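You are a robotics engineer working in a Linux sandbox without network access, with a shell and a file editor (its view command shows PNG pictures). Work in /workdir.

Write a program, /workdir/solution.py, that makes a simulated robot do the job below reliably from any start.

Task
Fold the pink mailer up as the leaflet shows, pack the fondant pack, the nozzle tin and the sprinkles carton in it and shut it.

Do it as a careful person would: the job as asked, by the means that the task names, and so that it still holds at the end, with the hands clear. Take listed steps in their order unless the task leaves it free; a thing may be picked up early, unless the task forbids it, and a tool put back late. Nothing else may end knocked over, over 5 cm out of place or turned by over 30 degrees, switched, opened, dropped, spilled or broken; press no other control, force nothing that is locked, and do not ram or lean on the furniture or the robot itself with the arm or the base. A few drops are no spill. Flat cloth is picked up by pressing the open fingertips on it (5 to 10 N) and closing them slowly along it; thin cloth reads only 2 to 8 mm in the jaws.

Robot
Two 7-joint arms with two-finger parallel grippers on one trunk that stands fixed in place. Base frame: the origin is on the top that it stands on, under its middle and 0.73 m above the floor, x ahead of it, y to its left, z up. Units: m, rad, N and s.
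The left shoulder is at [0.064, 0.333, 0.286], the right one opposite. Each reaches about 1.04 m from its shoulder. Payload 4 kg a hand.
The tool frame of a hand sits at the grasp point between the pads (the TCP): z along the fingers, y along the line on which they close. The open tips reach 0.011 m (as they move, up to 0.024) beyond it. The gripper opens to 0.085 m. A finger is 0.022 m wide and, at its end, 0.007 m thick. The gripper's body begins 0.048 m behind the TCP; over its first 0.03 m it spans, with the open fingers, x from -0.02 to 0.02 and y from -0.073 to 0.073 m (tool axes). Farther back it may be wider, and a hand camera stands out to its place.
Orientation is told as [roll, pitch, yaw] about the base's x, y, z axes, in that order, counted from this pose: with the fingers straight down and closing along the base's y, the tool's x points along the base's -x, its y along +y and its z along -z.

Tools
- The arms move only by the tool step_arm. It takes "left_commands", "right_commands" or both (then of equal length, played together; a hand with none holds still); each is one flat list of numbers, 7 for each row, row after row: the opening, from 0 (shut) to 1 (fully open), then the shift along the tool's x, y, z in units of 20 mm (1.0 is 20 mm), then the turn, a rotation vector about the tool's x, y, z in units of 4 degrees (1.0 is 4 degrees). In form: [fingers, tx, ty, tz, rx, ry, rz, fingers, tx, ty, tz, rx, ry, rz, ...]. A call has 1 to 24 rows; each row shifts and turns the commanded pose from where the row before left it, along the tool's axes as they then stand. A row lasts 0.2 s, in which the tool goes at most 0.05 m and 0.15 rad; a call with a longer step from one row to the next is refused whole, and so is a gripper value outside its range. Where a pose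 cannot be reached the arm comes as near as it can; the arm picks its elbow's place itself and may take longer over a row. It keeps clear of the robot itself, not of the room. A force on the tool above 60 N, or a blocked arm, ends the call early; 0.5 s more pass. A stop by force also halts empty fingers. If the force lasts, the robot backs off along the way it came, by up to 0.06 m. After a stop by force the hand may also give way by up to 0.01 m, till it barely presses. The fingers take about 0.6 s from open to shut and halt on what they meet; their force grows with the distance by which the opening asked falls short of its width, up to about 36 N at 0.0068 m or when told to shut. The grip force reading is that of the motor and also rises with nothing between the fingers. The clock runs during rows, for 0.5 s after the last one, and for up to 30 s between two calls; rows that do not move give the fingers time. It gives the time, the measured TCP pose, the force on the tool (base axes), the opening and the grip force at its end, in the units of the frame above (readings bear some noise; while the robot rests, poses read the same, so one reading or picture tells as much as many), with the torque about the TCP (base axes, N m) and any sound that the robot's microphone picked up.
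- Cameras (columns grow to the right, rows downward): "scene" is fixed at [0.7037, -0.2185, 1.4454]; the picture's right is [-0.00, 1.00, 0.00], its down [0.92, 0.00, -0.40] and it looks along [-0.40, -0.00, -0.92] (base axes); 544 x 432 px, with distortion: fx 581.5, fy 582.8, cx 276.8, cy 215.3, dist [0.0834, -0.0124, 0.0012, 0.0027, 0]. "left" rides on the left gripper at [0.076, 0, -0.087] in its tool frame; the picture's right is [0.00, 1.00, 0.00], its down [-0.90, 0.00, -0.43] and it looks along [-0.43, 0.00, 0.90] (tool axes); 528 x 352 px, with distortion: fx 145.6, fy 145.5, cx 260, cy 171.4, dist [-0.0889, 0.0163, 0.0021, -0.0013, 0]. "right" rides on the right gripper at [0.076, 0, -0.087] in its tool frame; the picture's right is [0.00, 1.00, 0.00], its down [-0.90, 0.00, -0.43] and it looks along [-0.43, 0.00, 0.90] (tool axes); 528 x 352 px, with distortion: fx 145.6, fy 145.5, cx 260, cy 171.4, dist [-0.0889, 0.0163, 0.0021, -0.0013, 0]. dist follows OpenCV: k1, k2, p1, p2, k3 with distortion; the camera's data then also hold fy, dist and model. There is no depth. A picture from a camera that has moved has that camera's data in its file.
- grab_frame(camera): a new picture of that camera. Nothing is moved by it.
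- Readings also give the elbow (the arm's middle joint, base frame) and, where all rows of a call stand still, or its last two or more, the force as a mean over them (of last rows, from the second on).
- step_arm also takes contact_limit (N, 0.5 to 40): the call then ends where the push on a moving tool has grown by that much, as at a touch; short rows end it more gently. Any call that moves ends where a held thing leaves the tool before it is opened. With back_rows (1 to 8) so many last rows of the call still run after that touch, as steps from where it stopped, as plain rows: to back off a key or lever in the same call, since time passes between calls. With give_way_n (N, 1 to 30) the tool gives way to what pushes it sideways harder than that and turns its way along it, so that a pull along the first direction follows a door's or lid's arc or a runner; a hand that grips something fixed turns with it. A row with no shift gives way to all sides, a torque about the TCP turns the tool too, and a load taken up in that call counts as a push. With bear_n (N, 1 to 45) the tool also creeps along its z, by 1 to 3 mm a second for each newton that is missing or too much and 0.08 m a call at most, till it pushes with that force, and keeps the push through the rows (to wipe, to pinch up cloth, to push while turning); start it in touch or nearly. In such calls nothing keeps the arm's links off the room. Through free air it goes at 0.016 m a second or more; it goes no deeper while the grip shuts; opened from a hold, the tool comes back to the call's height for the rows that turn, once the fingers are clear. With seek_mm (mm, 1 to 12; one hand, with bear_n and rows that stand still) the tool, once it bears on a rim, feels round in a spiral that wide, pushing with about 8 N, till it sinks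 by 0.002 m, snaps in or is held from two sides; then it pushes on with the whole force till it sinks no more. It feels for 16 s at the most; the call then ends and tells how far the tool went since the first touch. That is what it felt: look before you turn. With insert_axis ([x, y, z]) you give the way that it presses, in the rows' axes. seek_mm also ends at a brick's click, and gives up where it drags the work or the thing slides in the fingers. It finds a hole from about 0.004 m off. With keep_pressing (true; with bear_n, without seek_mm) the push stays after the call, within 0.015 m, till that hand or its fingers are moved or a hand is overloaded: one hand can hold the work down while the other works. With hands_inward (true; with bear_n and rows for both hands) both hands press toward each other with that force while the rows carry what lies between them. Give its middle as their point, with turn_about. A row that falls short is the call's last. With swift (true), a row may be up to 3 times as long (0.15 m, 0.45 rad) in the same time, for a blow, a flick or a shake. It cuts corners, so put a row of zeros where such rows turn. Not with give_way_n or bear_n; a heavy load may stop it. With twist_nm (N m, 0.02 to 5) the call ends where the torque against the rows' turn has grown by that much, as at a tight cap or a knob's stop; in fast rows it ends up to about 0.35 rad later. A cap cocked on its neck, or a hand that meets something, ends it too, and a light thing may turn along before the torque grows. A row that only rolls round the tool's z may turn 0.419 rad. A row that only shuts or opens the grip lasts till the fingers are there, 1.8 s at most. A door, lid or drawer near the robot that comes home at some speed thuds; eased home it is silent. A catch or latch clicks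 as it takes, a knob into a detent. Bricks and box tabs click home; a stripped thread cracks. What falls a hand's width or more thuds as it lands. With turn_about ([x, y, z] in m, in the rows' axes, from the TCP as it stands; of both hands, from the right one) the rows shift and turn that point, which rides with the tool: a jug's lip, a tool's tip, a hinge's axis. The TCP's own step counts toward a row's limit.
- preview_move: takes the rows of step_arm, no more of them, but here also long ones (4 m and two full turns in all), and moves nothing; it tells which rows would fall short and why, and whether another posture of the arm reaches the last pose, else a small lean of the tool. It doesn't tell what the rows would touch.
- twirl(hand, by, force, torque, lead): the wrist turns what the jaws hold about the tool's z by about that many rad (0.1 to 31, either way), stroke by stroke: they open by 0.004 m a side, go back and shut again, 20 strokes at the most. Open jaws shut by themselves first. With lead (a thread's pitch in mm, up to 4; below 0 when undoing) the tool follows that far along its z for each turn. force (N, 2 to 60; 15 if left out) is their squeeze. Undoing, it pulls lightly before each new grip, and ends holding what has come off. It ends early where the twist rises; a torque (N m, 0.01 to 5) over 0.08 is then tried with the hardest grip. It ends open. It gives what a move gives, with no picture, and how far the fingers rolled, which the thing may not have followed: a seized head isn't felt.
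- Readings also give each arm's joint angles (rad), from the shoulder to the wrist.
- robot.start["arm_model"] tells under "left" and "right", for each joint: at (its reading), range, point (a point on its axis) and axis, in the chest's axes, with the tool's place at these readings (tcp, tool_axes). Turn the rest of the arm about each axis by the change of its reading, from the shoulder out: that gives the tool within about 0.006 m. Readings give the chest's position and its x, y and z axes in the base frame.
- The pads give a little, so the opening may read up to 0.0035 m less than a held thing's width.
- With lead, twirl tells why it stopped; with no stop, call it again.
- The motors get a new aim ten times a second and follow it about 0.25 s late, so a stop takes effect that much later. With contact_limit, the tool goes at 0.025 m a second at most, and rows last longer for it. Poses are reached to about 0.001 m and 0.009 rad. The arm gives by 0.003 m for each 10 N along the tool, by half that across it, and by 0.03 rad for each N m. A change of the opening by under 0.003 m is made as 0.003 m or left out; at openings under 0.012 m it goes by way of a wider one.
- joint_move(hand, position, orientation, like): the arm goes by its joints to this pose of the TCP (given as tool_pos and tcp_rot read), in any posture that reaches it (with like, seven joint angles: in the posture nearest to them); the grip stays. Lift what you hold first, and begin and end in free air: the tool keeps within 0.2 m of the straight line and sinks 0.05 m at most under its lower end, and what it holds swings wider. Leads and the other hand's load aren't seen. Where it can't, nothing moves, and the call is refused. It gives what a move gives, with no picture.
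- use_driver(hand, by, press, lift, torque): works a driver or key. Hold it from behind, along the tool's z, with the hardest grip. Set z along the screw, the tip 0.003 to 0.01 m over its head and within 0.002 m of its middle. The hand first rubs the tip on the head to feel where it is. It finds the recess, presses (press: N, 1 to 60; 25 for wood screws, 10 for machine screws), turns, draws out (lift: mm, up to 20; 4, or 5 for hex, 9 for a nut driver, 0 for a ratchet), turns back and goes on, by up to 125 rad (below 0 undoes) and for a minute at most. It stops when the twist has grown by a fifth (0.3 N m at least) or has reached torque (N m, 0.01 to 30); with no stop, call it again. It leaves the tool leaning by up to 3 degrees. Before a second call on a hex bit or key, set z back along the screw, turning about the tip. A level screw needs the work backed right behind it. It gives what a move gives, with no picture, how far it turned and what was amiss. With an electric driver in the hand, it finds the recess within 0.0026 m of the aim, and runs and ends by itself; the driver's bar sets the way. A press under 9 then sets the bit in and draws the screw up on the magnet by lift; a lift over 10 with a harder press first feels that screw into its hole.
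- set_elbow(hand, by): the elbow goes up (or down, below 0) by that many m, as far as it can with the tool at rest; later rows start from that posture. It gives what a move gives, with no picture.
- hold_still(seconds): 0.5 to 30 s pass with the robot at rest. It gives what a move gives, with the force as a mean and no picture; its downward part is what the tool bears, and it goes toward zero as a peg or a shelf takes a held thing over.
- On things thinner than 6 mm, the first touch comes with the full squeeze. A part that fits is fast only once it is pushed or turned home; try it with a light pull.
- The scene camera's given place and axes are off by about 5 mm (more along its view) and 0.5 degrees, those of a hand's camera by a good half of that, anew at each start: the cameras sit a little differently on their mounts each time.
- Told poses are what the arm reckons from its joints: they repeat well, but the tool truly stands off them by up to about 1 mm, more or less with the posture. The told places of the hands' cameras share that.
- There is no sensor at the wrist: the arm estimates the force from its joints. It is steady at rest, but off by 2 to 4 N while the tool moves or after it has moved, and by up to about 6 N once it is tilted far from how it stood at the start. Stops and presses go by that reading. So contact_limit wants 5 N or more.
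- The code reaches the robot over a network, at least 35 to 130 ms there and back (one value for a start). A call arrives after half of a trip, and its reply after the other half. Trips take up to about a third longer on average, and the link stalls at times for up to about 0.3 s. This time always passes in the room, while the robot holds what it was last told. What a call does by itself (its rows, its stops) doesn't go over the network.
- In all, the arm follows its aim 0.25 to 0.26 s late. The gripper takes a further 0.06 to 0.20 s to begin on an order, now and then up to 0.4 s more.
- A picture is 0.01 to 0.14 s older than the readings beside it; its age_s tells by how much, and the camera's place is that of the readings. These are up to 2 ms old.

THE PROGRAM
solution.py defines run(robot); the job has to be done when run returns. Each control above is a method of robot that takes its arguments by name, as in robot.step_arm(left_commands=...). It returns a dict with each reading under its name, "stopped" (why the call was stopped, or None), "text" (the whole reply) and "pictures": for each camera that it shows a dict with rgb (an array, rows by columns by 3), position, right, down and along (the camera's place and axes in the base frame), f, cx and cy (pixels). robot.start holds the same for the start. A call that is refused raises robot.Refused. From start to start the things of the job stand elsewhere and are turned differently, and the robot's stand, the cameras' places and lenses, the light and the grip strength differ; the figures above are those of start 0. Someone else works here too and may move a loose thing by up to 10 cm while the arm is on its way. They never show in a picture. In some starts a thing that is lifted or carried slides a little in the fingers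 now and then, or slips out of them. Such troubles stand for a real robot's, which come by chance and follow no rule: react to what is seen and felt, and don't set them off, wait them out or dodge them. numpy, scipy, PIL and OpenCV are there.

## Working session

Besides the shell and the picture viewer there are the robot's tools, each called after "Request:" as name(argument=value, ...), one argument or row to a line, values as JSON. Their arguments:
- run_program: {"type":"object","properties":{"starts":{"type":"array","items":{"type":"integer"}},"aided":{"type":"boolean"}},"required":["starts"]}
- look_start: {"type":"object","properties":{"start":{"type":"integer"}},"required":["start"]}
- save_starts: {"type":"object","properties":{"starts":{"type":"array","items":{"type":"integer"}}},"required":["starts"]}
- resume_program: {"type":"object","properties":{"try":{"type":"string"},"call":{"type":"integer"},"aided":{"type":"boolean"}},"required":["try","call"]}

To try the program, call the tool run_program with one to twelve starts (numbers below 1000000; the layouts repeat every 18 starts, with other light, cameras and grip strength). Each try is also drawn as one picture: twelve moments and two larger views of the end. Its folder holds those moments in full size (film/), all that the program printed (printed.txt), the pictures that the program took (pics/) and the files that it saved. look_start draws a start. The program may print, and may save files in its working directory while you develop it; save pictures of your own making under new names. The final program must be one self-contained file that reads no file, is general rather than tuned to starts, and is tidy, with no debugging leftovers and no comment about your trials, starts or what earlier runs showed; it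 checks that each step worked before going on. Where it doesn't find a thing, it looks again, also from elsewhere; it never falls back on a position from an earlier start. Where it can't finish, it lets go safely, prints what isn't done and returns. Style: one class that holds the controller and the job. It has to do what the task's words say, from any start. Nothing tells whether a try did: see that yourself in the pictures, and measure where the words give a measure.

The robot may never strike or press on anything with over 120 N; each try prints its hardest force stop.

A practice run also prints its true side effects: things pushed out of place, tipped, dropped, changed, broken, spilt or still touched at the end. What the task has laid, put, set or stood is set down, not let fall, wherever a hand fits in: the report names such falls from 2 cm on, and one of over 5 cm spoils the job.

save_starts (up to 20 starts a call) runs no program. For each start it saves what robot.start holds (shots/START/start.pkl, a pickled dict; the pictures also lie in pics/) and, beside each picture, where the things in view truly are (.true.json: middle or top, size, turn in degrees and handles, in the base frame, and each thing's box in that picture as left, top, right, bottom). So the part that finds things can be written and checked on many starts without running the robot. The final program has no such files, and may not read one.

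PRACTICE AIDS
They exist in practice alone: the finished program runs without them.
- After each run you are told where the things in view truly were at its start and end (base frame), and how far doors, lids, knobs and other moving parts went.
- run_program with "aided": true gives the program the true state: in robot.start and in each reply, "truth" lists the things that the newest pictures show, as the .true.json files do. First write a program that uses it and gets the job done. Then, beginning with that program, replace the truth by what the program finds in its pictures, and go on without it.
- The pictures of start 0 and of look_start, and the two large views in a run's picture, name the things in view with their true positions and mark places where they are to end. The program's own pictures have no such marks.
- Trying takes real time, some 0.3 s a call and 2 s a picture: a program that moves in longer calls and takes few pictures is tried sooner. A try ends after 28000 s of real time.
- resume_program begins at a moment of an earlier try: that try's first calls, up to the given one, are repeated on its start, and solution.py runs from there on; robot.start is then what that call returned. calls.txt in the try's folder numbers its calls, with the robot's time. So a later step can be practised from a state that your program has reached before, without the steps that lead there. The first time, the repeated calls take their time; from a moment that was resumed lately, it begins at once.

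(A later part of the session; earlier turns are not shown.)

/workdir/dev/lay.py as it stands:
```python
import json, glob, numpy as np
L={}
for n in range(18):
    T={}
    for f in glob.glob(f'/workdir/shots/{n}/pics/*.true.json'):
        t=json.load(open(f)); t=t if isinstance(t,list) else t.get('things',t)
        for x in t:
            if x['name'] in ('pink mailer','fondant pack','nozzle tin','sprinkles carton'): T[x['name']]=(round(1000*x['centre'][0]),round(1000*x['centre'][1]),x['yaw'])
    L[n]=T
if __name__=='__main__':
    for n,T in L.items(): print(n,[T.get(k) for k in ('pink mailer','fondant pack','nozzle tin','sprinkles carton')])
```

```bash
cd /workdir; cat src/e_fold.py src/f_shut.py src/g_run.py; cat dev/tail.py
```

```text
    # ---- Folding ----

    @staticmethod
    def hand(side):
        """The hand that stands at an end of the mailer while its lid points toward the robot."""
        return HANDS[side < 0]

    def approach(self, goals):
        """Brings hands to poses over the mailer, and looks till it lies where they take it to be."""
        for _ in range(3):
            self.travel(goals)
            moved = self.look()[1]
            if moved < 6:
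                return
            if moved > 30:
                break
        raise RuntimeError('the mailer has moved')

    def drag_track(self):
        """A blank that points away from the robot first slides sideways, so that its lid leads over free table."""
        (x, y, yaw), goal = self.site, PLACES['flat'][:2]
        return [(.75 * x + .25 * goal[0], goal[1]), goal] if sin(yaw) < 0 and abs(y - goal[1]) > 35 else [goal]

    def drag(self):
        """Slides the flat blank to its place under a fingertip, which slips on it by about half the way."""
        for _ in range(9):
            way = np.array([*self.drag_track()[0], 0]) - self.box[:3, 3]
            if np.linalg.norm(way) < 18:
                return
            hand = 'left' if way[1] > 0 else 'right'
            start = carry(self.box, (0, 35, 3)) + 55 * unit(way)
            end = start + unit(way) * min(1.6 * np.linalg.norm(way), 160)
            lean = -np.degrees(np.arcsin(np.clip((end[0] - self.room + 70) / 333, 0, .5)))
            tip = lambda point, z: aim(point + z * Z, 0, (lean, 0))
            self.rest(HANDS[hand == 'left'])
            self.grip({hand: 0})
            self.travel({hand: tip(start, 70)}, WORLD)
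            if self.look()[1] > 15:
                continue
            self.move(hand, tip(start, 5), base=WORLD)
            self.move(hand, tip(start, -5), base=WORLD, speed=40)
            self.move(hand, tip(end, -5), base=WORLD, speed=100)
            self.lift(hand, 110)
            self.belief.update(x=self.belief['x'] + (end - start)[0] / 2, y=self.belief['y'] + (end - start)[1] / 2)
            self.look()
        raise RuntimeError('the blank does not follow the finger')

    @staticmethod
    def holding_pose(side, u, lean):
        """Open fingertips on both sides of the back wall's hinge keep the blank from sliding and turning."""
        return aim((side * u, 62, 3), 90 - 90 * side, (side * lean, 0), 68, x=11)

    def bear_down(self, hand, pose):
        self.move(hand, up(pose, 5))
        self.move(hand, up(pose, -8), speed=40)
        for _ in range(5):
            if self.push(hand) > 23:
                return
            self.lift(hand, -min(3, (28 - self.push(hand)) / 5))

    def fold_front(self):
        """Lifts the front wall by its edge and folds it far over, so that it springs back to about upright."""
        self.drag()
        facing = 1 if sin(self.belief['yaw']) > 0 else -1
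        side = -facing if cos(self.belief['yaw']) > 0 else facing
        holder, pusher = self.hand(-side * facing), self.hand(side * facing)
        hold = self.holding_pose(-side, 5, 20)
        tip = lambda out, z, lean=0: aim((side * 25, -56.5 - out, z), 90 - 90 * side, (side * lean, 0), y=-7 * side)
        lift, over = flap_path(57.5, 45, 148)
        self.grip({holder: 68, pusher: 0})
        self.approach({holder: up(hold, 70), pusher: tip(65, 70)})
        self.bear_down(holder, hold)
        self.move(pusher, tip(65, 8))
        self.move(pusher, tip(65, -2), tip(50.5, -2), speed=40)
        self.move(pusher, *(tip(*point) for point in lift),
                  *(tip(*point, min(20, 7 * i)) for i, point in enumerate(over)))
        self.wait(3)
        self.play({pusher: [tip(*point, 20) for point in over[:0:-2]] + [tip(25, 80, 20)],
                   holder: [None] * 4 + [up(hold, 80)]})
        self.confirm('front', 78, 62)

    def take_front(self, hand, pose):
        """Pinches the standing front wall from above."""
        self.grip({hand: 44})
        self.approach({hand: up(pose, 50)})
        self.move(hand, pose)
        self.pinch(hand)

    def slide(self, stage, *hands):
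        """Slides the mailer, which these hands hold, to the place for a stage."""
        moves = [on_table(*site) @ np.linalg.inv(self.box) for site in glide(self.site, PLACES[stage], 6)]
        self.play({hand: [move @ self.target[hand] for move in moves] for hand in hands}, 90, 25, WORLD)
        self.belief.update(zip(SITE, PLACES[stage]))

    def let_go(self, hand):
        self.grip({hand: 36})
        self.move(hand, drawn_back(self.target[hand], 60), base=WORLD)
        self.rest()

    def place(self, stage):
        """Brings the mailer to the place for a stage, with the hand whose wrist has to roll least for it."""
        def twist(hand, pose):
            postures = [self.posture(hand, on_table(*site) @ pose) for site in glide(self.site, PLACES[stage], 6)]
            postures.append(self.posture(hand, self.box @ pose))
            return max(abs(wrap(roll - bearing)) for roll, _, bearing in postures)

        x, y, yaw = self.site - PLACES[stage]
        if np.hypot(x, y) > 14 or abs(wrap(yaw)) > 5:
            poses = [aim((0, -56.5, 31), camera) for camera in (0, 180)]
            hand, pose = min(itertools.product(HANDS, poses), key=lambda option: twist(*option))
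            self.rest(HANDS[hand == 'left'])
            self.take_front(hand, pose)
            self.slide(stage, hand)
            self.let_go(hand)

    def crease_side(self, side, done):
        """Folds in both ears at one end, and rolls the inner wall over onto the outer one."""
        self.place('flat')
        holder, pusher = self.hand(-side), self.hand(side)
        hold = self.holding_pose(-side, 45, 8)
        self.grip({holder: 68, pusher: 0})
        self.approach({holder: up(hold, 70), pusher: aim((side * 135, -87, 80), 90 - 90 * side)})
        self.bear_down(holder, hold)
        for name, fold, angle, least in (('front ear', self.fold_front_ear, 85, 60),
                                         ('back ear', self.fold_back_ear, 86, 68), ('inner', self.fold_inner, 89, 68)):
            if name not in done:
                fold(pusher, side)
                self.confirm((name, side), angle, least)
                done.add(name)
        self.lift(holder, 85)

    def fold_front_ear(self, hand, side):
        def tip(angle, z=25):
            off = 11 * abs(sin(angle)) + 7 * abs(cos(angle)) + 1.5
            return aim((side * (100 + 36 * cos(angle) + off * sin(angle)), -61 + 36 * sin(angle) - off * cos(angle), z),
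                       90 - 90 * side)
        self.travel({hand: tip(-25, 80)})
        self.move(hand, tip(-25), *map(tip, np.linspace(0, 152, 9)))
        self.wait(3)
        self.move(hand, tip(120), tip(85), tip(85, 80))
        self.expect({'front': 73}, 6)

    def fold_back_ear(self, hand, side):
        tip = lambda out, z: aim((side * (100 + out), 78, z), -90, (0, -8), y=7 * side)
        lift, over = flap_path(50, 38, 152)
        self.travel({hand: tip(58, 80)})
        self.move(hand, tip(58, 8))
        self.move(hand, tip(58, -1), tip(43, -1), speed=40)
        self.move(hand, *(tip(*point) for point in lift + over))
        self.wait(3)
        self.move(hand, *(tip(*point) for point in over[:0:-2]), tip(20, 80))

    def fold_inner(self, hand, side):
        tip = lambda u, z: aim((side * u, 5, z), -90, (-side * np.interp(u, (165, 200), (0, 6)), 0), y=7 * side)
        self.travel({hand: tip(232, 80)})
        self.move(hand, tip(232, 8))
        self.move(hand, tip(232, -1), tip(215, -1), speed=40)
        self.move(hand, *(tip(165 + out, z) for out, z in flap_path(57, 45, 90)[0]))
        self.move(hand, *(tip(*point) for point in ((189, 46), (170, 46), (150, 40), (134, 28), (128, 14), (128, 6))),
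                  speed=120)
        self.wait(3)
        self.move(hand, tip(134, 30), tip(165, 80))
        self.expect({('rim', side): 10}, 3)

    def raise_back(self):
        """Raises the back wall by its ears, hand over hand. The right hand keeps holding it."""
        def grasp(side, start, lean, angle):
            ear = (side * 100, 56.5 + 27 * cos(start) - 26 * sin(start), 27 * sin(start) + 26 * cos(start) - 5.5)
            return turn(X, angle - start, np.array([0, 56.5, 1.5])) @ aim(ear, -90, (0, -lean))

        angles = np.maximum((0, 24, 40, 66, 88), min(self.belief['back'], 66))
        strokes = list(zip((1, -1, 1, -1), angles, (3, -3, 0, 10), angles[1:]))
        self.grip(dict.fromkeys(HANDS, 34))
        self.approach({self.hand(side): up(grasp(side, start, lean, start), 60) for side, start, lean, _ in strokes[:2]})
        for count, (side, start, lean, end) in enumerate(strokes):
            hand, other, pose = self.hand(side), self.hand(-side), grasp(side, start, lean, start)
            self.move(hand, up(pose, 50), pose)
            self.pinch(hand)
            if count == 3:
                self.slide('first end', *HANDS)
            if count:
                self.grip({other: 34})
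                self.move(other, drawn_back(self.target[other], 60), base=WORLD)
            self.expect({'back': .6 * start})
            self.move(hand, *(up(grasp(side, start, lean, angle), -1) for angle in np.linspace(start, end, 5)[1:]),
                      spin=25)
        self.expect({'back': 86}, 3)
        self.expect({('back ear', side): 89 for side in SIDES}, 2)

    def raise_outer(self, side):
        """Lifts an outer wall off the table, then pushes it upright, so that it springs back to about half way."""
        hand = self.hand(side)
        tip = lambda u, z, lean=6: aim((side * u, 8, z), -90, (side * lean, -9), y=7 * side)
        self.grip({hand: 0})
        self.approach({hand: tip(182, 90)})
        if self.belief['outer', side] < 12:
            self.move(hand, tip(182, 10))
            self.move(hand, tip(178, 2), tip(162, 2), speed=50)
            self.move(hand, *(tip(103 + 59 * cos(a), 2 + 62 * sin(a) - a / 10) for a in (5, 12, 20, 30, 40, 50)),
                      speed=120)
            self.wait(2)
            self.move(hand, tip(175, 45), tip(175, 70))
        self.move(hand, *(tip(u, z, 8) for u, z in ((178, 6), (158, 8), (142, 20), (125, 32), (106, 38))), speed=120)
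        self.wait(2.5)
        self.move(hand, tip(155, 36, 8), tip(160, 95, 8))
        self.expect({('rim', side): 10, ('inner', side): 89}, 5)
        self.confirm(('outer', side), 48, 32)

    def latch(self, side):
        """Closes the fingers astride the double wall, and rolls the palm on its top till both tabs click home."""
        hand = self.hand(side)

        def pad(u, z, gap, lean, v=8, fore=-9):
            return aim((side * u, v, z), -90, (side * lean, fore), gap, y=-side * gap / 2), gap

        def palm(z, roll):
            return turn(Y, -side * roll, np.array([side * 100, 0, z + 42])) @ aim((side * 100, 30, z), -90, (0, -51))

        self.clicks = 0
        self.grip({hand: 85})
        self.move(hand, pad(156, 90, 85, 15), pad(156, 34, 85, 15))
        self.raise_elbow(hand)
        self.move(hand, pad(130, 42, 85, 15), pad(104.5, 53, 85, 15), speed=100)
        self.move(hand, pad(104.5, 53, 65, 15), pad(104.5, 53, 45, 15), pad(104.5, 42, 40, 8), pad(104.5, 36, 32, 0),
                  speed=60)
        self.move(hand, pad(105, 38, 32, 0, 15, -25), pad(105, 40, 32, 0, 21, -36), speed=40)
        self.raise_elbow(hand)
        self.move(hand, pad(105, 42, 32, 0, 30, -51), pad(105, 42, 24, 0, 30, -51), (palm(36, 4), 19), (palm(30, 9), 19),
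                  speed=40)
        z = 30
        while self.push(hand) < 34 and z > 4:
            z -= min(7, (40 - self.push(hand)) / 2.2)
            self.move(hand, palm(z, 9), speed=40)
        for roll in range(12, 28, 3):
            if self.clicks > 1:
                break
            z = max(0, z - np.clip((40 - self.push(hand)) / 2.2, -2, 3))
            self.move(hand, palm(z, roll), speed=30, spin=10)
            self.wait(.5)
        self.move(hand, palm(24, 12), palm(45, 0), palm(80, 0), speed=80)
        self.move(hand, aim((side * 120, -10, 125), -90, (0, -9)))
        if not self.clicks:
            self.expect({('outer', side): 55, ('rim', side): 25, ('inner', side): 90}, 15)
            raise RuntimeError('the tabs did not click home')
        self.expect({('outer', side): 89.6, ('rim', side): 78, ('inner', side): 101, ('front ear', side): 90,
                     ('back ear', side): 90, 'front': 90}, .3)
        self.expect({'back': 88}, 1.5)

    def first_end(self):
        self.place('raising')
        self.raise_back()
        self.raise_outer(1)
        self.latch(1)
        self.let_go('right')

    def second_end(self):
        self.place('second end')
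        self.take_front('left', aim((55, -56.5, 26), 0, (12, 0)))
        self.raise_outer(-1)
        self.latch(-1)
        self.rest('right')
        self.slide('packing', 'left')
        self.let_go('left')

    # ---- Shutting ----

    @staticmethod
    def on_lid(tilt, off=0., along=75, u=0):
        """Open fingertips on the lid's outer face."""
        return aim(carry(lid_frame(tilt), (u, 1.5 + off, along)), 90, (0, -12), 70, x=-11)

    @staticmethod
    def at_tuck(tilt, bend, along=30, off=0., u=68):
        """A level hand that reaches in from the right, with its fingers flat to the bent tuck flap."""
        flap = lid_frame(tilt) @ frame((0, 0, 109.7)) @ turn(X, bend)
        return flap @ frame((-u - 24, off, along)) @ turn(Y, 90)

    @staticmethod
    def beside(side):
        return aim((side * 150, -40, 200), 90 - 90 * side, (0, -8))

    def lower_lid(self):
        """Folds both wings in and tips the lid till they are between the walls, then sets its crease."""
        def wing(side, fold, tilt):
            return (lid_frame(tilt) @ turn(Z, -side * fold, np.array([side * 92., 0, 0]))
                    @ aim((side * 124, 0, 67), 90 - 90 * side, (-side * 3, 0)))

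        def both(poses):
            return {self.hand(side): poses(side) for side in SIDES}

        def leave(side):
            hand, pose = self.hand(side), drawn_back(wing(side, 94, 40), 36)
            self.grip({hand: 40})
            self.move(hand, pose, frame((side * 55, 0, 0)) @ pose, self.beside(side))

        self.place('packing')
        self.grip(dict.fromkeys(HANDS, 36))
        self.approach(both(lambda side: drawn_back(wing(side, 0, 2), 55)))
        self.play(both(lambda side: [wing(side, 0, 2)]))
        self.pinch(*HANDS)
        self.play(both(lambda side: [wing(side, fold, 2) for fold in np.linspace(0, 94, 9)[1:]]))
        stations = list(zip(glide(self.site, PLACES['shutting'], 6), np.linspace(2, 40, 7)[1:]))
        self.play(both(lambda side: [on_table(*site) @ wing(side, 94, tilt) for site, tilt in stations]), base=WORLD,
                  spin=18)
        self.belief.update(zip(SITE, PLACES['shutting']))
        self.expect({'back': 91.3}, 1)
        self.expect({'lid': 40, ('wing', 1): 87, ('wing', -1): 87})
        on = lambda tilt, off=0: self.on_lid(tilt, off, u=25)
        leave(1)
        self.grip({'left': 70})
        self.travel({'left': up(on(40, 10), 70)})
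        self.move('left', on(40, 10))
        self.move('left', on(40), speed=50)
        leave(-1)
        self.move('left', on(50), on(62), on(70), on(78), speed=80)
        self.wait(3)
        self.move('left', on(68), on(58), on(50), speed=60)
        self.move('left', on(46, 15), up(on(46, 15), 40))
        self.confirm('lid', 55, 42)

    def tuck_in(self):
        """Creases the tuck flap, pushes it in behind the front wall and presses the lid down."""
        tilt = self.belief['lid']
        pinch = lambda bend, u=68: self.at_tuck(tilt, bend, u=u)
        face = lambda lid, bend, off=0, u=68: self.at_tuck(lid, bend, 18, 8.5 + off, u)
        stop = lambda off, z: aim((-30, 56.5 + off + .268 * (59 - z), z), 90, (0, -15), 70, x=-11)
        self.grip({'left': 70, 'right': 50})
        self.travel({'right': self.beside(-1), 'left': stop(25, 165)})
        self.move('right', pinch(0, 145), spin=42)
        self.move('left', stop(25, 135), stop(14, 44))
        self.move('left', stop(0, 44), speed=60)
        self.move('right', pinch(0))
        self.pinch('right')
        self.move('right', *map(pinch, np.linspace(0, 90, 8)))
        self.wait(3)
        self.move('right', pinch(70), pinch(50))
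        self.grip({'right': 40})
        self.move('right', pinch(50, 108), face(tilt, 48, 16, 108))
        self.grip({'right': 0})
        self.move('right', face(tilt, 48, 16))
        self.move('right', *(face(tilt, bend) for bend in (56, 68, 82, 98, 116)), speed=80)
        self.move('right', face(60, 116), face(66, 114), face(71, 108), face(72, 98), speed=60)
        self.move('right', face(70, 90, 6), face(70, 90, 6, 150))
        top = lambda angle, off=0: self.on_lid(angle, off, 85)
        self.move('left', stop(14, 44), stop(40, 125), top(62, 15))
        self.move('left', top(70), top(80), top(91), speed=80)
        self.wait(4)
        self.move('left', top(84), speed=15)
        self.lift('left', 100)
        self.move('right', pinch(0, 190), self.beside(-1), spin=42)
        self.rest()
        self.expect({'tuck': 89}, 1)
        self.confirm('lid', 89, 82)

    # ---- The job ----

    def attempt(self, what, step, tries=3):
        """Runs a step. After a mishap the hands withdraw and the step begins again."""
        for count in range(tries):
            try:
                return step(count > 0)
            except (RuntimeError, self.robot.Refused) as trouble:
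                print(f'Trouble while {what}: {trouble}.')
                self.withdraw()
        raise RuntimeError(f'{what} keeps failing')

    def steps(self):
        def on_mailer(action, *arguments):
            def step(again):
                if again:
                    self.look(CAMERAS)
                action(*arguments)
            return step

        return [('looking for the mailer and the things', lambda again: self.survey()),
                ('clearing the table', lambda again: self.clear_table()),
                ('folding the front wall', on_mailer(self.fold_front)),
                *(('creasing the ears and inner wall of an end', on_mailer(self.crease_side, side, set()))
                  for side in SIDES),
                ('locking the first end', on_mailer(self.first_end)),
                ('locking the second end', on_mailer(self.second_end)),
                *((f'packing the {name}', lambda again, name=name: self.pack(name, again)) for name in ITEMS),
                ('lowering the lid', on_mailer(self.lower_lid)),
                ('tucking the lid in', on_mailer(self.tuck_in))]

    def run(self):
        steps = self.steps()
        try:
            while steps:
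                self.attempt(*steps[0])
                steps.pop(0)
            print('The mailer is folded, packed and shut.')
        except (RuntimeError, self.robot.Refused) as trouble:
            print(f'Stopped: {trouble}. Not done: ' + '; '.join(what for what, _ in steps) + '.')
            self.grip({hand: max(self.gap[hand], 50) for hand in HANDS})


def run(robot):
    MailerJob(robot).run()


import pickle, time
np.set_printoptions(precision=1, suppress=True, linewidth=220)
TRUE = {'front': 'front wall', 'back': 'back wall', 'lid': 'lid', 'tuck': 'tuck flap'}
for k, s in ((1, 'right'), (-1, 'left')):
    TRUE.update({(a, k): f'{s} {b}' for a, b in (('front ear', 'front ear'), ('back ear', 'back ear'), ('outer', 'outer wall'), ('rim', 'wall top'), ('inner', 'inner wall'), ('wing', 'lid wing'))})
short = lambda n: n if isinstance(n, str) else ''.join(w[:2] for w in n[0].split()) + '+-'[n[1] < 0]
class Dev(MailerJob):
    def __init__(s, robot):
        s.T = {}; s.fresh = set(); s.dump = []; s.shots = 0; super().__init__(robot)
    def note(s, rep):
        for t in rep.get('truth') or []: s.T[t['name']] = t; s.fresh.add(t['name'])
        ex = [l for l in rep.get('text', '').split('\n') if l and not l.startswith(('left_', 'right_', 'chest', 'time', 'left joints', 'right joints', 'stops so far'))]
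        if ex and not rep.get('pictures'): print('   ~', f"t{rep.get('time', 0):.0f}", str(ex)[:230])
        return super().note(rep)
    def view(s, camera, picture):
        v = super().view(camera, picture); s.shots += 1; v.n = s.shots
        if s.keep:
            pickle.dump(dict(camera=camera, picture={**picture, 'rgb': cv2.imencode('.png', np.asarray(picture['rgb'], np.uint8))[1]}, last={k: x for k, x in s.last.items() if k not in ('pictures', 'truth')}, T=s.T, belief=s.belief, expected=s.expected, white=s.white), open(f'view{s.shots:03d}.pkl', 'wb'))
        return v
    keep = True
    def true_pose(s):
        m = s.T['pink mailer']; a = m['yaw']
        for n, k, o in (('front wall', -1, 0), ('back wall', 1, 0), ('left outer wall', 1, -90), ('right outer wall', -1, -90)):
            t = s.T.get('pink mailer ' + n)
            if t and 'pink mailer ' + n in s.fresh: b = heading(k * np.array(t['axis'])) + o; a = a + np.clip(wrap(b - a), -.5, .5) if abs(wrap(b - a)) < 3 else b; break
        return np.array([1000 * m['centre'][0], 1000 * m['centre'][1], a])
    def report(s, tag):
        b = np.array([s.belief[k] for k in ('x', 'y', 'yaw')]); out = f"{tag} t{s.last['time']:.0f} v{s.shots} at{b}"
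        if s.T:
            e = b - s.true_pose(); e[2] = wrap(e[2]); out += f" err{e}{'' if 'pink mailer' in s.fresh else 'OLD'}"
            for n, k in TRUE.items():
                if 'pink mailer ' + k in s.fresh:
                    t = s.T['pink mailer ' + k]['now']; key = (round(t / 3), round(s.belief[n] / 3))
                    if s.said.get(n, (0, 0)) != key: out += f" {short(n)}={t:.0f}/{s.belief[n]:.0f}"
                    s.said[n] = key
        s.fresh = set(); print(out)
    said = {}
    def thing_errors(s):
        for n, t in s.things.items():
            if n in s.T:
                T = s.T[n]; print('  ', n, (1000 * np.array(T['centre'])).round(), T['yaw'], 'err', np.array([*(t.pose[:2, 3] - 1000 * np.array(T['centre'][:2])), wrap(2 * (heading(t.pose[:, 0]) - T['yaw'])) / 2]), f'm{t.misfit:.2f}')
    def q(s, h, tag=''): print('  q', tag, h, np.degrees(s.last[h + '_joint angles']).round(), 'elbow', (1000 * np.array(s.last[h + '_elbow'])).round())
```

```bash
cd /workdir; sed -n 255,400p src/c_vis.py; echo ------; sed -n 1,20p src/d_pack.py; echo -----; cat dev/kin.py; cat dev/ik.py; cat dev/sub.py
```

```text
        """Tries angles for a fold and keeps the one that suits the views clearly better than the believed one."""
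        errors = [self.misfit(views, {**self.belief, name: angle}) for angle in angles]
        if min(errors) < .8 * self.misfit(views) - .002:
            self.expect({name: angles[np.argmin(errors)]}, 6)
            self.fit(views, 6)
        return self.belief[name]

    def confirm(self, name, angle, least):
        """Checks in new pictures that a fold, which should rest at about an angle, has reached at least another."""
        self.expect({name: angle}, 7)
        views = self.look(CAMERAS)[0]
        if self.gauge(name, views, range(0, least, 8)) < least:
            raise RuntimeError(f'the fold {name} rests at {self.belief[name]:.0f} degrees')
        self.expect({name: self.belief[name]})

    # ---- Finding the things ----

    @staticmethod
    def cover(corners, pixels):
        """How much of each pixel lies within the hull of some corners."""
        hull = corners[cv2.convexHull(np.float32(corners), returnPoints=False).ravel()]
        inward = unit(np.roll(hull, -1, axis=0) - hull) @ [[0, 1], [-1, 0]]
        return np.clip(.5 + (pixels @ inward.T - np.sum(hull * inward, axis=1)).min(axis=1) / 2.5, 0, 1)

    def fit_thing(self, name, views, place, size):
        """Fits a block of this size near a place to the patches of a thing's colour."""
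        corners = np.array(list(itertools.product((-.5, .5), (-.5, .5), (0, 1)))) * size
        pale = ITEMS[name][1] * (size == ITEMS[name][0])
        label = np.array(list(itertools.product((-.5, .5), (.5 - pale, .5), [1]))) * size
        patches = []
        for view in views:
            around, depth = self.project(view, list(itertools.product(*[(p - 60, p + 60) for p in place], (0, 30))))
            low = np.maximum(around.min(axis=0), 0).astype(int)
            high = np.minimum(around.max(axis=0), view.pink.shape[::-1]).astype(int)
            if depth.min() < 15 or (high <= low).any():
                continue
            step = max(1, int((high - low).mean() / 45))
            pixels = np.array(list(itertools.product(*map(range, low, high, (step, step)))))
            colour = view.colours[name][pixels[:, 1], pixels[:, 0]]
            others = [view.hidden, view.pink] + [view.colours[other] > .3 for other in ITEMS if other != name]
            known = ~np.any([mask[pixels[:, 1], pixels[:, 0]] for mask in others], axis=0)
            light = view.light[pixels[:, 1], pixels[:, 0]]
            glare = light > 1.08 * np.percentile(light[known], 60) if known.any() else known
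            known = known & ~glare | (colour > .5)
            patches.append((view, pixels[known], np.clip(1.5 * colour[known] - .25, 0, 1), known.mean() / depth.mean()))
        patches = [patch[:3] for patch in sorted(patches, key=lambda patch: -patch[3])[:4]]
        if sum(patch[2].sum() for patch in patches) < 60:
            return None

        def errors(guess):
            pose, parts = on_table(*guess), []
            for view, pixels, colour in patches:
                error = self.cover(self.project(view, carry(pose, corners))[0], pixels) - colour
                if pale:
                    error *= 1 - .9 * self.cover(self.project(view, carry(pose, label))[0], pixels)
                parts.append(error)
            return np.concatenate(parts)

        best = min((least_squares(errors, (*place, yaw), x_scale=(1, 1, 2), max_nfev=14)
                    for yaw in range(10, 360 if pale else 180, 60)), key=lambda result: result.cost)
        return SimpleNamespace(pose=on_table(*best.x), size=size, views=len(patches),
                               misfit=2 * best.cost / sum(patch[2].sum() for patch in patches))

    def colour_peaks(self, name, views):
        """The places over the table where the views show most of a thing's colour, with their strength."""
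        grid = np.dstack(np.meshgrid(np.arange(-130, 560, 5.), np.arange(-760, 760, 5.), 18, indexing='ij'))
        hits = sum(self.sample(view, view.colours[name] > .5, grid) for view in views)
        seen = sum(self.sample(view, ~view.hidden | (view.colours[name] > .5), grid) for view in views)
        share = hits / (seen + 1.)
        score = cv2.GaussianBlur(share, (0, 0), 2.5) - 1.3 * cv2.GaussianBlur(share, (0, 0), 10)
        peaks = np.argwhere((score > .06) & (score >= cv2.dilate(score, square(19))))
        return sorted(((score[i, j], tuple(grid[i, j, :2])) for i, j in peaks), reverse=True)[:3]

    def spot(self, name, views):
        """Finds a thing that lies on the table; one that has slipped from the hand may lie on its side."""
        length, width, height = ITEMS[name][0]
        sizes = [(length, width, height)] + [(length, height, width)] * (name in self.slipped)
        for _, place in self.colour_peaks(name, views):
            fits = [self.fit_thing(name, views, place, size) for size in sizes]
            fits = [self.fit_thing(name, views, thing.pose[:2, 3], thing.size) for thing in fits if thing]
            fits = [thing for thing in fits if thing and thing.misfit < .6]
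            if fits:
                return min(fits, key=lambda thing: thing.misfit)
        return None

------
    # ---- Looking round ----

    def survey(self):
        """Finds the blank and the things. Views from several sides also give the errors of the cameras' mounts."""
        views = [self.view(camera, picture) for camera, picture in self.robot.start['pictures'].items()]
        self.grip(dict.fromkeys(HANDS, 85))
        for x, y, z, camera, lean in ((330, 230, 220, -90, 0), (300, 190, 200, 0, 15), (290, 120, 150, 90, 0)):
            self.travel({hand: aim((x, y * side, z), camera * side, (lean, 0)) for hand, side in FLANK.items()}, WORLD)
            views += self.photo(*HANDS)
        self.rest()
        views += self.photo(*CAMERAS)
        self.belief.update(x=250, y=0)
        self.search(views, 330, np.arange(-180, 180, 6))
        mounts = {(camera, part): (0, spread * (1.7 if camera == 'scene' else 1)) for camera in CAMERAS
                  for part, spread in zip((*range(6), 'blur'), (2, 2, 2.5, .2, .2, .2, .3))}
        self.fit(views, 20, mounts)
        if self.misfit(views[-3:]) > .1:
            raise RuntimeError('the flat mailer is not found')
        self.overview = views
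        self.room = 450 if self.over_table([(x, y, 0) for x in (440, 480) for y in (-200, 0, 200)]) else 700
-----
"""Kinematic dry run: no physics, no pictures."""
import os, sys, glob, time, inspect, pickle, numpy as np
exec(''.join(open(f).read() for f in sorted(glob.glob('/workdir/src/[a-z]_*.py'))))
from lay import L
from ik import Arm
ARM={h:Arm(h) for h in HANDS}
np.set_printoptions(precision=0, suppress=True, linewidth=220)
L[0]['sprinkles carton']=(6,182,-155); L[17].setdefault('nozzle tin',(250,150,30))
def elbow(h,P):
    S=SHOULDER[h]; W=(P@WRIST)[:3]; d=np.linalg.norm(W-S); a=(420**2-314**2+d*d)/(2*d); n=unit(W-S); r=np.sqrt(max(0,420**2-a*a)); e=unit(Z-n*n[2])
    return S+a*n+r*e, W, d
def q67(h,P):
    E,W,d=elbow(h,P); f=unit(W-E); z=P[:3,2]; q6=np.degrees(np.arccos(np.clip(f@z,-1,1)))
    ax=unit(np.cross(f,z)); ref=np.cross(ax,z)*-1
    return q6, -np.degrees(np.arctan2(np.cross(ref,P[:3,0])@z, ref@P[:3,0]))
class Fake:
    class Refused(Exception): pass
    def __init__(s,B):
        s.B=B; s.P={h:MailerJob.aside(h) for h in HANDS}; s.g=dict.fromkeys(HANDS,85.); s.t=0; s.calls=0; s.q={h:s.home(h) for h in HANDS}; s.trace=None; s.warn={}; s.job=None; s.start=s.reply(); s.log=[]
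    def home(s,h):
        q=np.array([0,.2,0,2,0,1,-1.6]); return ARM[h].ik(q,s.P[h],200)[0]
    def joint_move(s,hand,position,orientation,like):
        s.P[hand]=frame(1000*np.array(position),Rotation.from_euler('xyz',orientation).as_matrix()@FINGERS_DOWN); q=ARM[hand].ik(np.array(like),s.P[hand],200)[0]; s.t+=1+abs(q-s.q[hand]).max()*2; s.q[hand]=q; return s.reply()
    def reply(s,text=''):
        r=dict(stopped=None,text=text,time=s.t)
        for h in HANDS:
            g=s.g[h]
            if g<1: g=s.width(h)
            r.update({h+'_tool_pos':s.P[h][:3,3]/1000,h+'_tcp_rot':Rotation.from_matrix(s.P[h][:3,:3]@FINGERS_DOWN).as_euler('xyz'),h+'_opening':g/1000,h+'_ft_force':[0,0,36],h+'_elbow':ARM[h].fk(s.q[h])[2][3]/1000,h+'_joint angles':list(s.q[h])})
        return r
    def width(s,h):
        for f in inspect.stack(0):
            if f.function=='pick_up': return f.frame.f_locals['grasp'].width
        return s.job.held[1].width if s.job and s.job.held else 3
    def where(s):
        st=[f for f in inspect.stack(0) if f.filename=='<string>' and f.function not in ('send','play','move','travel','lift','grip','attempt','step','run','<lambda>','rest','approach')]
        return '<'.join(f.function for f in st[:2])
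    def w(s,kind,h,val,worst):
        k=(s.where(),kind,h); s.warn[k]=worst(s.warn.get(k,val),val)
    def walk(s,kw):
        P=dict(s.P); rows={h:np.reshape(kw[h+'_commands'],(-1,7)) for h in HANDS if h+'_commands' in kw}
        for i in range(len(next(iter(rows.values())))):
            for h,r in rows.items(): P[h]=P[h]@frame(r[i,1:4]*20,Rotation.from_rotvec(np.radians(r[i,4:]*4)).as_matrix())
            yield dict(P),{h:r[i] for h,r in rows.items()}
    def preview_move(s,**kw):
        q=dict(s.q)
        for P,rows in s.walk(kw):
            for h in rows:
                q[h],e=ARM[h].ik(q[h],P[h]); J=ARM[h].fk(q[h])[2]; O=ARM[HANDS[h=='left']].fk(q[HANDS[h=='left']])[2]
                A=np.array([(*p,45) for i in (1,3,5) for p in np.linspace(J[i],J[i+2] if i<5 else J[6],8)]); B=np.array([(*p,50) for i in (1,3) for p in np.linspace(O[i],O[i+2],8)])
                if e>2 or clearance(A,B)<3 or clearance(A,TRUNK[24:])<3: return dict(text='would fall short')
        return dict(text='every row is in reach')
    def step_arm(s,**kw):
        s.calls+=1; s.t+=.7
        for P,rows in s.walk(kw):
            s.t+=.2; s.P=P
            for h,r in rows.items():
                assert np.linalg.norm(r[1:4])*20<=50 and np.radians(np.linalg.norm(r[4:])*4)<=.15 and 0<=r[0]<=1, r
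                s.g[h]=r[0]*85; old=s.q[h]; s.q[h],e=ARM[h].ik(old,P[h]); J=ARM[h].fk(s.q[h])[2]; E,W=J[3],J[5]; d=np.linalg.norm(W-SHOULDER[h]); q=np.degrees(s.q[h]); b=hand_balls(P[h],s.g[h]); o=HANDS[h=='left']
                if d<247: s.w('near',h,d,min)
                if d>700: s.w('far',h,d,max)
                if e>1: s.w('SHORT',h,e,max)
                for i,lim in ((2,95),(4,165),(5,113),(6,168)):
                    if abs(q[i])>lim: s.w(f'q{i+1}',h,abs(q[i]),max)
                if abs(s.q[h]-old).max()>.6: s.w('jerk',h,np.degrees(abs(s.q[h]-old).max()),max)
                z=(b[6:,2]-b[6:,3]).min()
                if z<0: s.w('table',h,z,min)
                c=clearance(b,hand_balls(P[o],s.g[o]))
                if c<4: s.w('hands',h,c,min)
                c=clearance(b,TRUNK)
                if c<3: s.w('trunk',h,c,min)
                arm=np.array([(*p,50) for p in np.linspace(E,W,8)]+[(*p,50) for p in np.linspace(W,W+200*P[h][:3,2],8)])
                Eo,Wo=ARM[o].fk(s.q[o])[2][[3,5]]; c=clearance(arm,np.array([(*p,50) for p in np.linspace(Eo,Wo,8)]+[(*p,50) for p in np.linspace(Wo,Wo+100*P[o][:3,2],4)]))
                if c<3: s.w('arms',h,c,min)
                if s.B:
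                    A=np.vstack([arm,b,[(*p,50) for p in np.linspace(SHOULDER[h],E,8)]]); c=(np.hypot(np.maximum(467-A[:,0],0),np.maximum(np.abs(A[:,2]-382)-28,0))-A[:,3]).min()
                    if c<15: s.w('sill',h,c,min)
                j=s.job
                if j.things:
                    near=[(clearance(b,j.block(t.pose,t.size)),n) for n,t in j.things.items() if n not in j.packed and not any(f.frame.f_locals.get('name')==n for f in inspect.stack(0) if f.function in ('park','pack'))] if P[h][2,3]<130 else []
                    if near and min(near)[0]<3: s.w('item',h,min(near)[0],min)
        if s.trace and s.trace in s.where(): print('  ',s.where(),*[(h[0],np.degrees(s.q[h]),ARM[h].fk(s.q[h])[2][3]) for h in rows])
        return s.reply('click click')
    def hold_still(s,seconds): s.t+=seconds; return s.reply()
    def set_elbow(s,hand,by):
        a=ARM[hand]; q=s.q[hand]; z0=a.fk(q)[2][3,2]; s.t+=2
        for i in range(100):
            t,R,P,A=a.fk(q); n=np.linalg.svd(np.vstack([np.cross(A,(t-P)/1000).T,A.T]))[2][-1]; g=np.cross(A[:3],P[3]-P[:3])[:,2]@n[:3]; new,e=a.ik(np.clip(q+.03*n*np.sign(g),a.lo,a.hi),s.P[hand])
            if e>1 or a.fk(new)[2][3,2]<=P[3,2]+.01 or P[3,2]>z0+1000*by: break
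            q=new
        s.q[hand]=q; return s.reply()
class Kin(MailerJob):
    def survey(s):
        T=s.T; s.belief.update(zip(('x','y','yaw'),map(float,T['pink mailer']))); s.room=450 if s.robot.B else 700
        for n in ITEMS: s.things[n]=SimpleNamespace(pose=on_table(*T[n]),size=ITEMS[n][0],misfit=0)
    def over_table(s,pts):
        p=np.array(pts); return ((p[:,0]>-60)&(p[:,1]>-450)&~((p[:,0]>390)&(p[:,1]>240))).all() if s.robot.B else (p[:,0]<355).all()
    def photo(s,*c): s.pics+=len(c); return []
    pics=0
    def look(s,cameras=HANDS,*a,**k): s.pics+=len(cameras); return [],0
    def gauge(s,name,*a): return s.belief[name]
    def find(s,*a): pass
    def fit_thing(s,name,*a): return s.things[name]
    def inside(s,name,hands=HANDS,*a,**k):
        s.travel({hands[0]:aim((ITEMS[name][2],20,110),-90,(0,-12),50)}); return True
    def pick_up(s,name,g):
        print(f'   pick {name[:3]} at {s.things[name].pose[:2,3]} {g.hand} angle {g.angle} lean {np.degrees(np.arcsin(-g.hold[0,2])):.0f} cost {g.cost:.0f} for {inspect.stack(0)[1].function}'); super().pick_up(name,g)
def one(n):
    r=Fake(L[n]['pink mailer'][2]<0); j=Kin(r); r.job=j; r.trace=os.environ.get('TR'); j.T=L[n]; t=time.process_time(); j.run()
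    print(n,f'sim {r.t:.0f}s calls {r.calls} pics {j.pics} cpu {time.process_time()-t:.0f}')
    for k,v in r.warn.items(): print('     ',*k,round(float(v)))
if __name__=='__main__':
    for n in map(int,sys.argv[1:]): one(n)
import pickle, numpy as np, cv2
M=pickle.load(open('/workdir/shots/0/start.pkl','rb'))['arm_model']
def rot(a,t): return cv2.Rodrigues(a*t)[0]
class Arm:
    def __init__(s,h):
        m=M[h]; s.at=np.array(m['at']); s.p=1000*np.array(m['point'])+(0,0,286); s.a=np.array(m['axis']); s.a/=np.linalg.norm(s.a,axis=1)[:,None]
        s.t=1000*np.array(m['tcp'])+(0,0,286); s.R=np.array(m['tool_axes']).T; u,_,v=np.linalg.svd(s.R); s.R=u@v; s.lo,s.hi=np.array(m['range']).T
    def fk(s,q):
        R=np.eye(3); t=np.zeros(3); P=[]; A=[]
        for p,a,d in zip(s.p,s.a,q-s.at):
            P.append(R@p+t); A.append(R@a); r=rot(a,d); t=t+R@(p-r@p); R=R@r
        return R@s.t+t,R@s.R,np.array(P),np.array(A)
    def ik(s,q,T,n=40):
        q=q.copy()
        for i in range(n):
            t,R,P,A=s.fk(q); e=np.r_[(T[:3,3]-t)/1000,.5*cv2.Rodrigues(T[:3,:3]@R.T)[0].ravel()]
            if np.linalg.norm(e)<2e-4: break
            J=np.vstack([np.cross(A,(t-P)/1000).T,.5*A.T]); free=np.ones(7)
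            for _ in range(3):
                Jf=J*free; dq=Jf.T@np.linalg.solve(Jf@Jf.T+1e-4*np.eye(6),e); dq*=min(1,.15/max(abs(dq).max(),1e-9)); bad=((q+dq>s.hi)&(q>=s.hi-1e-9))|((q+dq<s.lo)&(q<=s.lo+1e-9))
                if not bad.any(): break
                free[bad]=0
            q=np.clip(q+dq,s.lo,s.hi)
        return q,1000*np.linalg.norm(e)
def sub(f,a,b):
    f='/workdir/'+f; s=open(f).read(); assert s.count(a)==1,(f,s.count(a),a); open(f,'w').write(s.replace(a,b))
def cut(f,a,b,new):
    f='/workdir/'+f; s=open(f).read(); i=s.index(a); j=s.index(b,i+1) if b else len(s); open(f,'w').write(s[:i]+new+s[j:])
```

```bash
cd /workdir; ls runs | tail -8; ls runs/042_start5; head -20 runs/042_start5/calls.txt | cut -c1-150; cat dev/off.py; cat dev/mont.py; nproc; free -g
```

```text
041_start12
041_start6
041_start8
042_start0
042_start10
042_start13
042_start17
042_start5
calls.txt
film
film.png
pics
printed.txt
solution.py
view001.pkl
view002.pkl
view003.pkl
view004.pkl
view005.pkl
view006.pkl
view007.pkl
view008.pkl
view009.pkl
view010.pkl
view011.pkl
view012.pkl
view013.pkl
view014.pkl
view015.pkl
view016.pkl
view017.pkl
view018.pkl
view019.pkl
view020.pkl
view021.pkl
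view022.pkl
view023.pkl
view024.pkl
1 5.8 s step_arm
2 9.6 s step_arm
3 9.7 s grab_frame
4 9.8 s grab_frame
5 13.7 s step_arm
6 13.8 s grab_frame
7 14.0 s grab_frame
8 18.0 s step_arm
9 18.0 s grab_frame
10 18.2 s grab_frame
11 20.8 s step_arm
12 20.8 s grab_frame
13 21.0 s grab_frame
14 21.2 s grab_frame
15 26.4 s step_arm
16 26.5 s grab_frame
17 26.7 s grab_frame
18 31.1 s step_arm
19 34.8 s step_arm
20 34.9 s grab_frame
import sys, json, pickle, glob, time, numpy as np, cv2
exec(''.join(open(f).read() for f in sorted(glob.glob('/workdir/src/[a-z]_*.py'))) + open('/workdir/dev/tail.py').read())
class Fake:
    class Refused(Exception): pass
    def __init__(s, start): s.start = start
def load(run, idx=None):
    fs = sorted(glob.glob(f'/workdir/runs/{run}/**/view*.pkl', recursive=True))
    return [pickle.load(open(f, 'rb')) for f in fs if idx is None or int(f[-7:-4]) in idx]
def make(D):
    o = Dev(Fake(D[0]['last'])); o.keep = False; vs = []; o.white = dict(D[0]['white'])
    for d in D:
        o.last = d['last']; p = dict(d['picture']); p['rgb'] = cv2.imdecode(p['rgb'], 1); v = o.view(d['camera'], p); v.rgb = p['rgb']; v.pic = p; vs.append(v)
    o.T = D[-1]['T']; o.belief = dict(D[-1]['belief']); o.expected = dict(D[-1]['expected']); o.target = {h: o.measured(h) for h in HANDS}
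    return o, vs
def straight(v):
    p = v.pic; K = np.array([[p['f'], 0, p['cx']], [0, p['fy'], p['cy']], [0, 0, 1.]]); P = np.array([[v.f, 0, v.centre[0]], [0, v.f, v.centre[1]], [0, 0, 1.]])
    return cv2.remap(v.rgb[..., ::-1].copy(), *cv2.initUndistortRectifyMap(K, np.array(p['dist'], float), None, P, v.pink.shape[::-1], cv2.CV_32FC1), 1)
def overlay(o, v, zoom=1, raw=False):
    im = straight(v)
    if not raw:
        im[v.pink > 0] = (200, 170, 255); im[v.blind] = im[v.blind] // 2 + np.uint8((40, 0, 0))
        for n, c in zip(ITEMS, ((200, 0, 150), (200, 200, 0), (0, 220, 255))): im[v.colours[n] > .5] = c
    im = cv2.resize(im, None, fx=zoom, fy=zoom, interpolation=cv2.INTER_LINEAR)
    m = cv2.resize(o.silhouette(v), None, fx=zoom, fy=zoom, interpolation=0); im[(m - cv2.erode(m, np.ones((3, 3)))) > 0] = (0, 150, 0)
    if not raw:
        for p in o.match(v, 1)[2]: im[int((p[1] + .5) * zoom), int((p[0] + .5) * zoom)] = (255, 0, 0)
    return im
def mont(ims, cols, fn='/workdir/v/m.png', sc=1):
    h = max(i.shape[0] for i in ims); w = max(i.shape[1] for i in ims); W = np.zeros((h * ((len(ims) + cols - 1) // cols), w * cols, 3), np.uint8)
    for j, i in enumerate(ims): W[j // cols * h:j // cols * h + i.shape[0], j % cols * w:j % cols * w + i.shape[1]] = i
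    cv2.imwrite(fn, cv2.resize(W, None, fx=sc, fy=sc, interpolation=cv2.INTER_AREA))
import sys
from PIL import Image, ImageDraw
# usage: mont.py out cols scale files...
out,cols,sc=sys.argv[1],int(sys.argv[2]),float(sys.argv[3]); fs=sys.argv[4:]
ims=[Image.open(f).convert('RGB') for f in fs]
w=int(max(i.width for i in ims)*sc); h=int(max(i.height for i in ims)*sc)
W=Image.new('RGB',(w*cols,h*((len(ims)+cols-1)//cols)))
for j,i in enumerate(ims):
    i=i.resize((int(i.width*sc),int(i.height*sc)),Image.LANCZOS); ImageDraw.Draw(i).text((3,3),fs[j].split('/')[-1],fill=(255,255,0))
    W.paste(i,((j%cols)*w,(j//cols)*h))
W.save(out)
2
               total        used        free      shared  buff/cache   available
Mem:               3           0           3           0           0           3
Swap:              0           0           0
```

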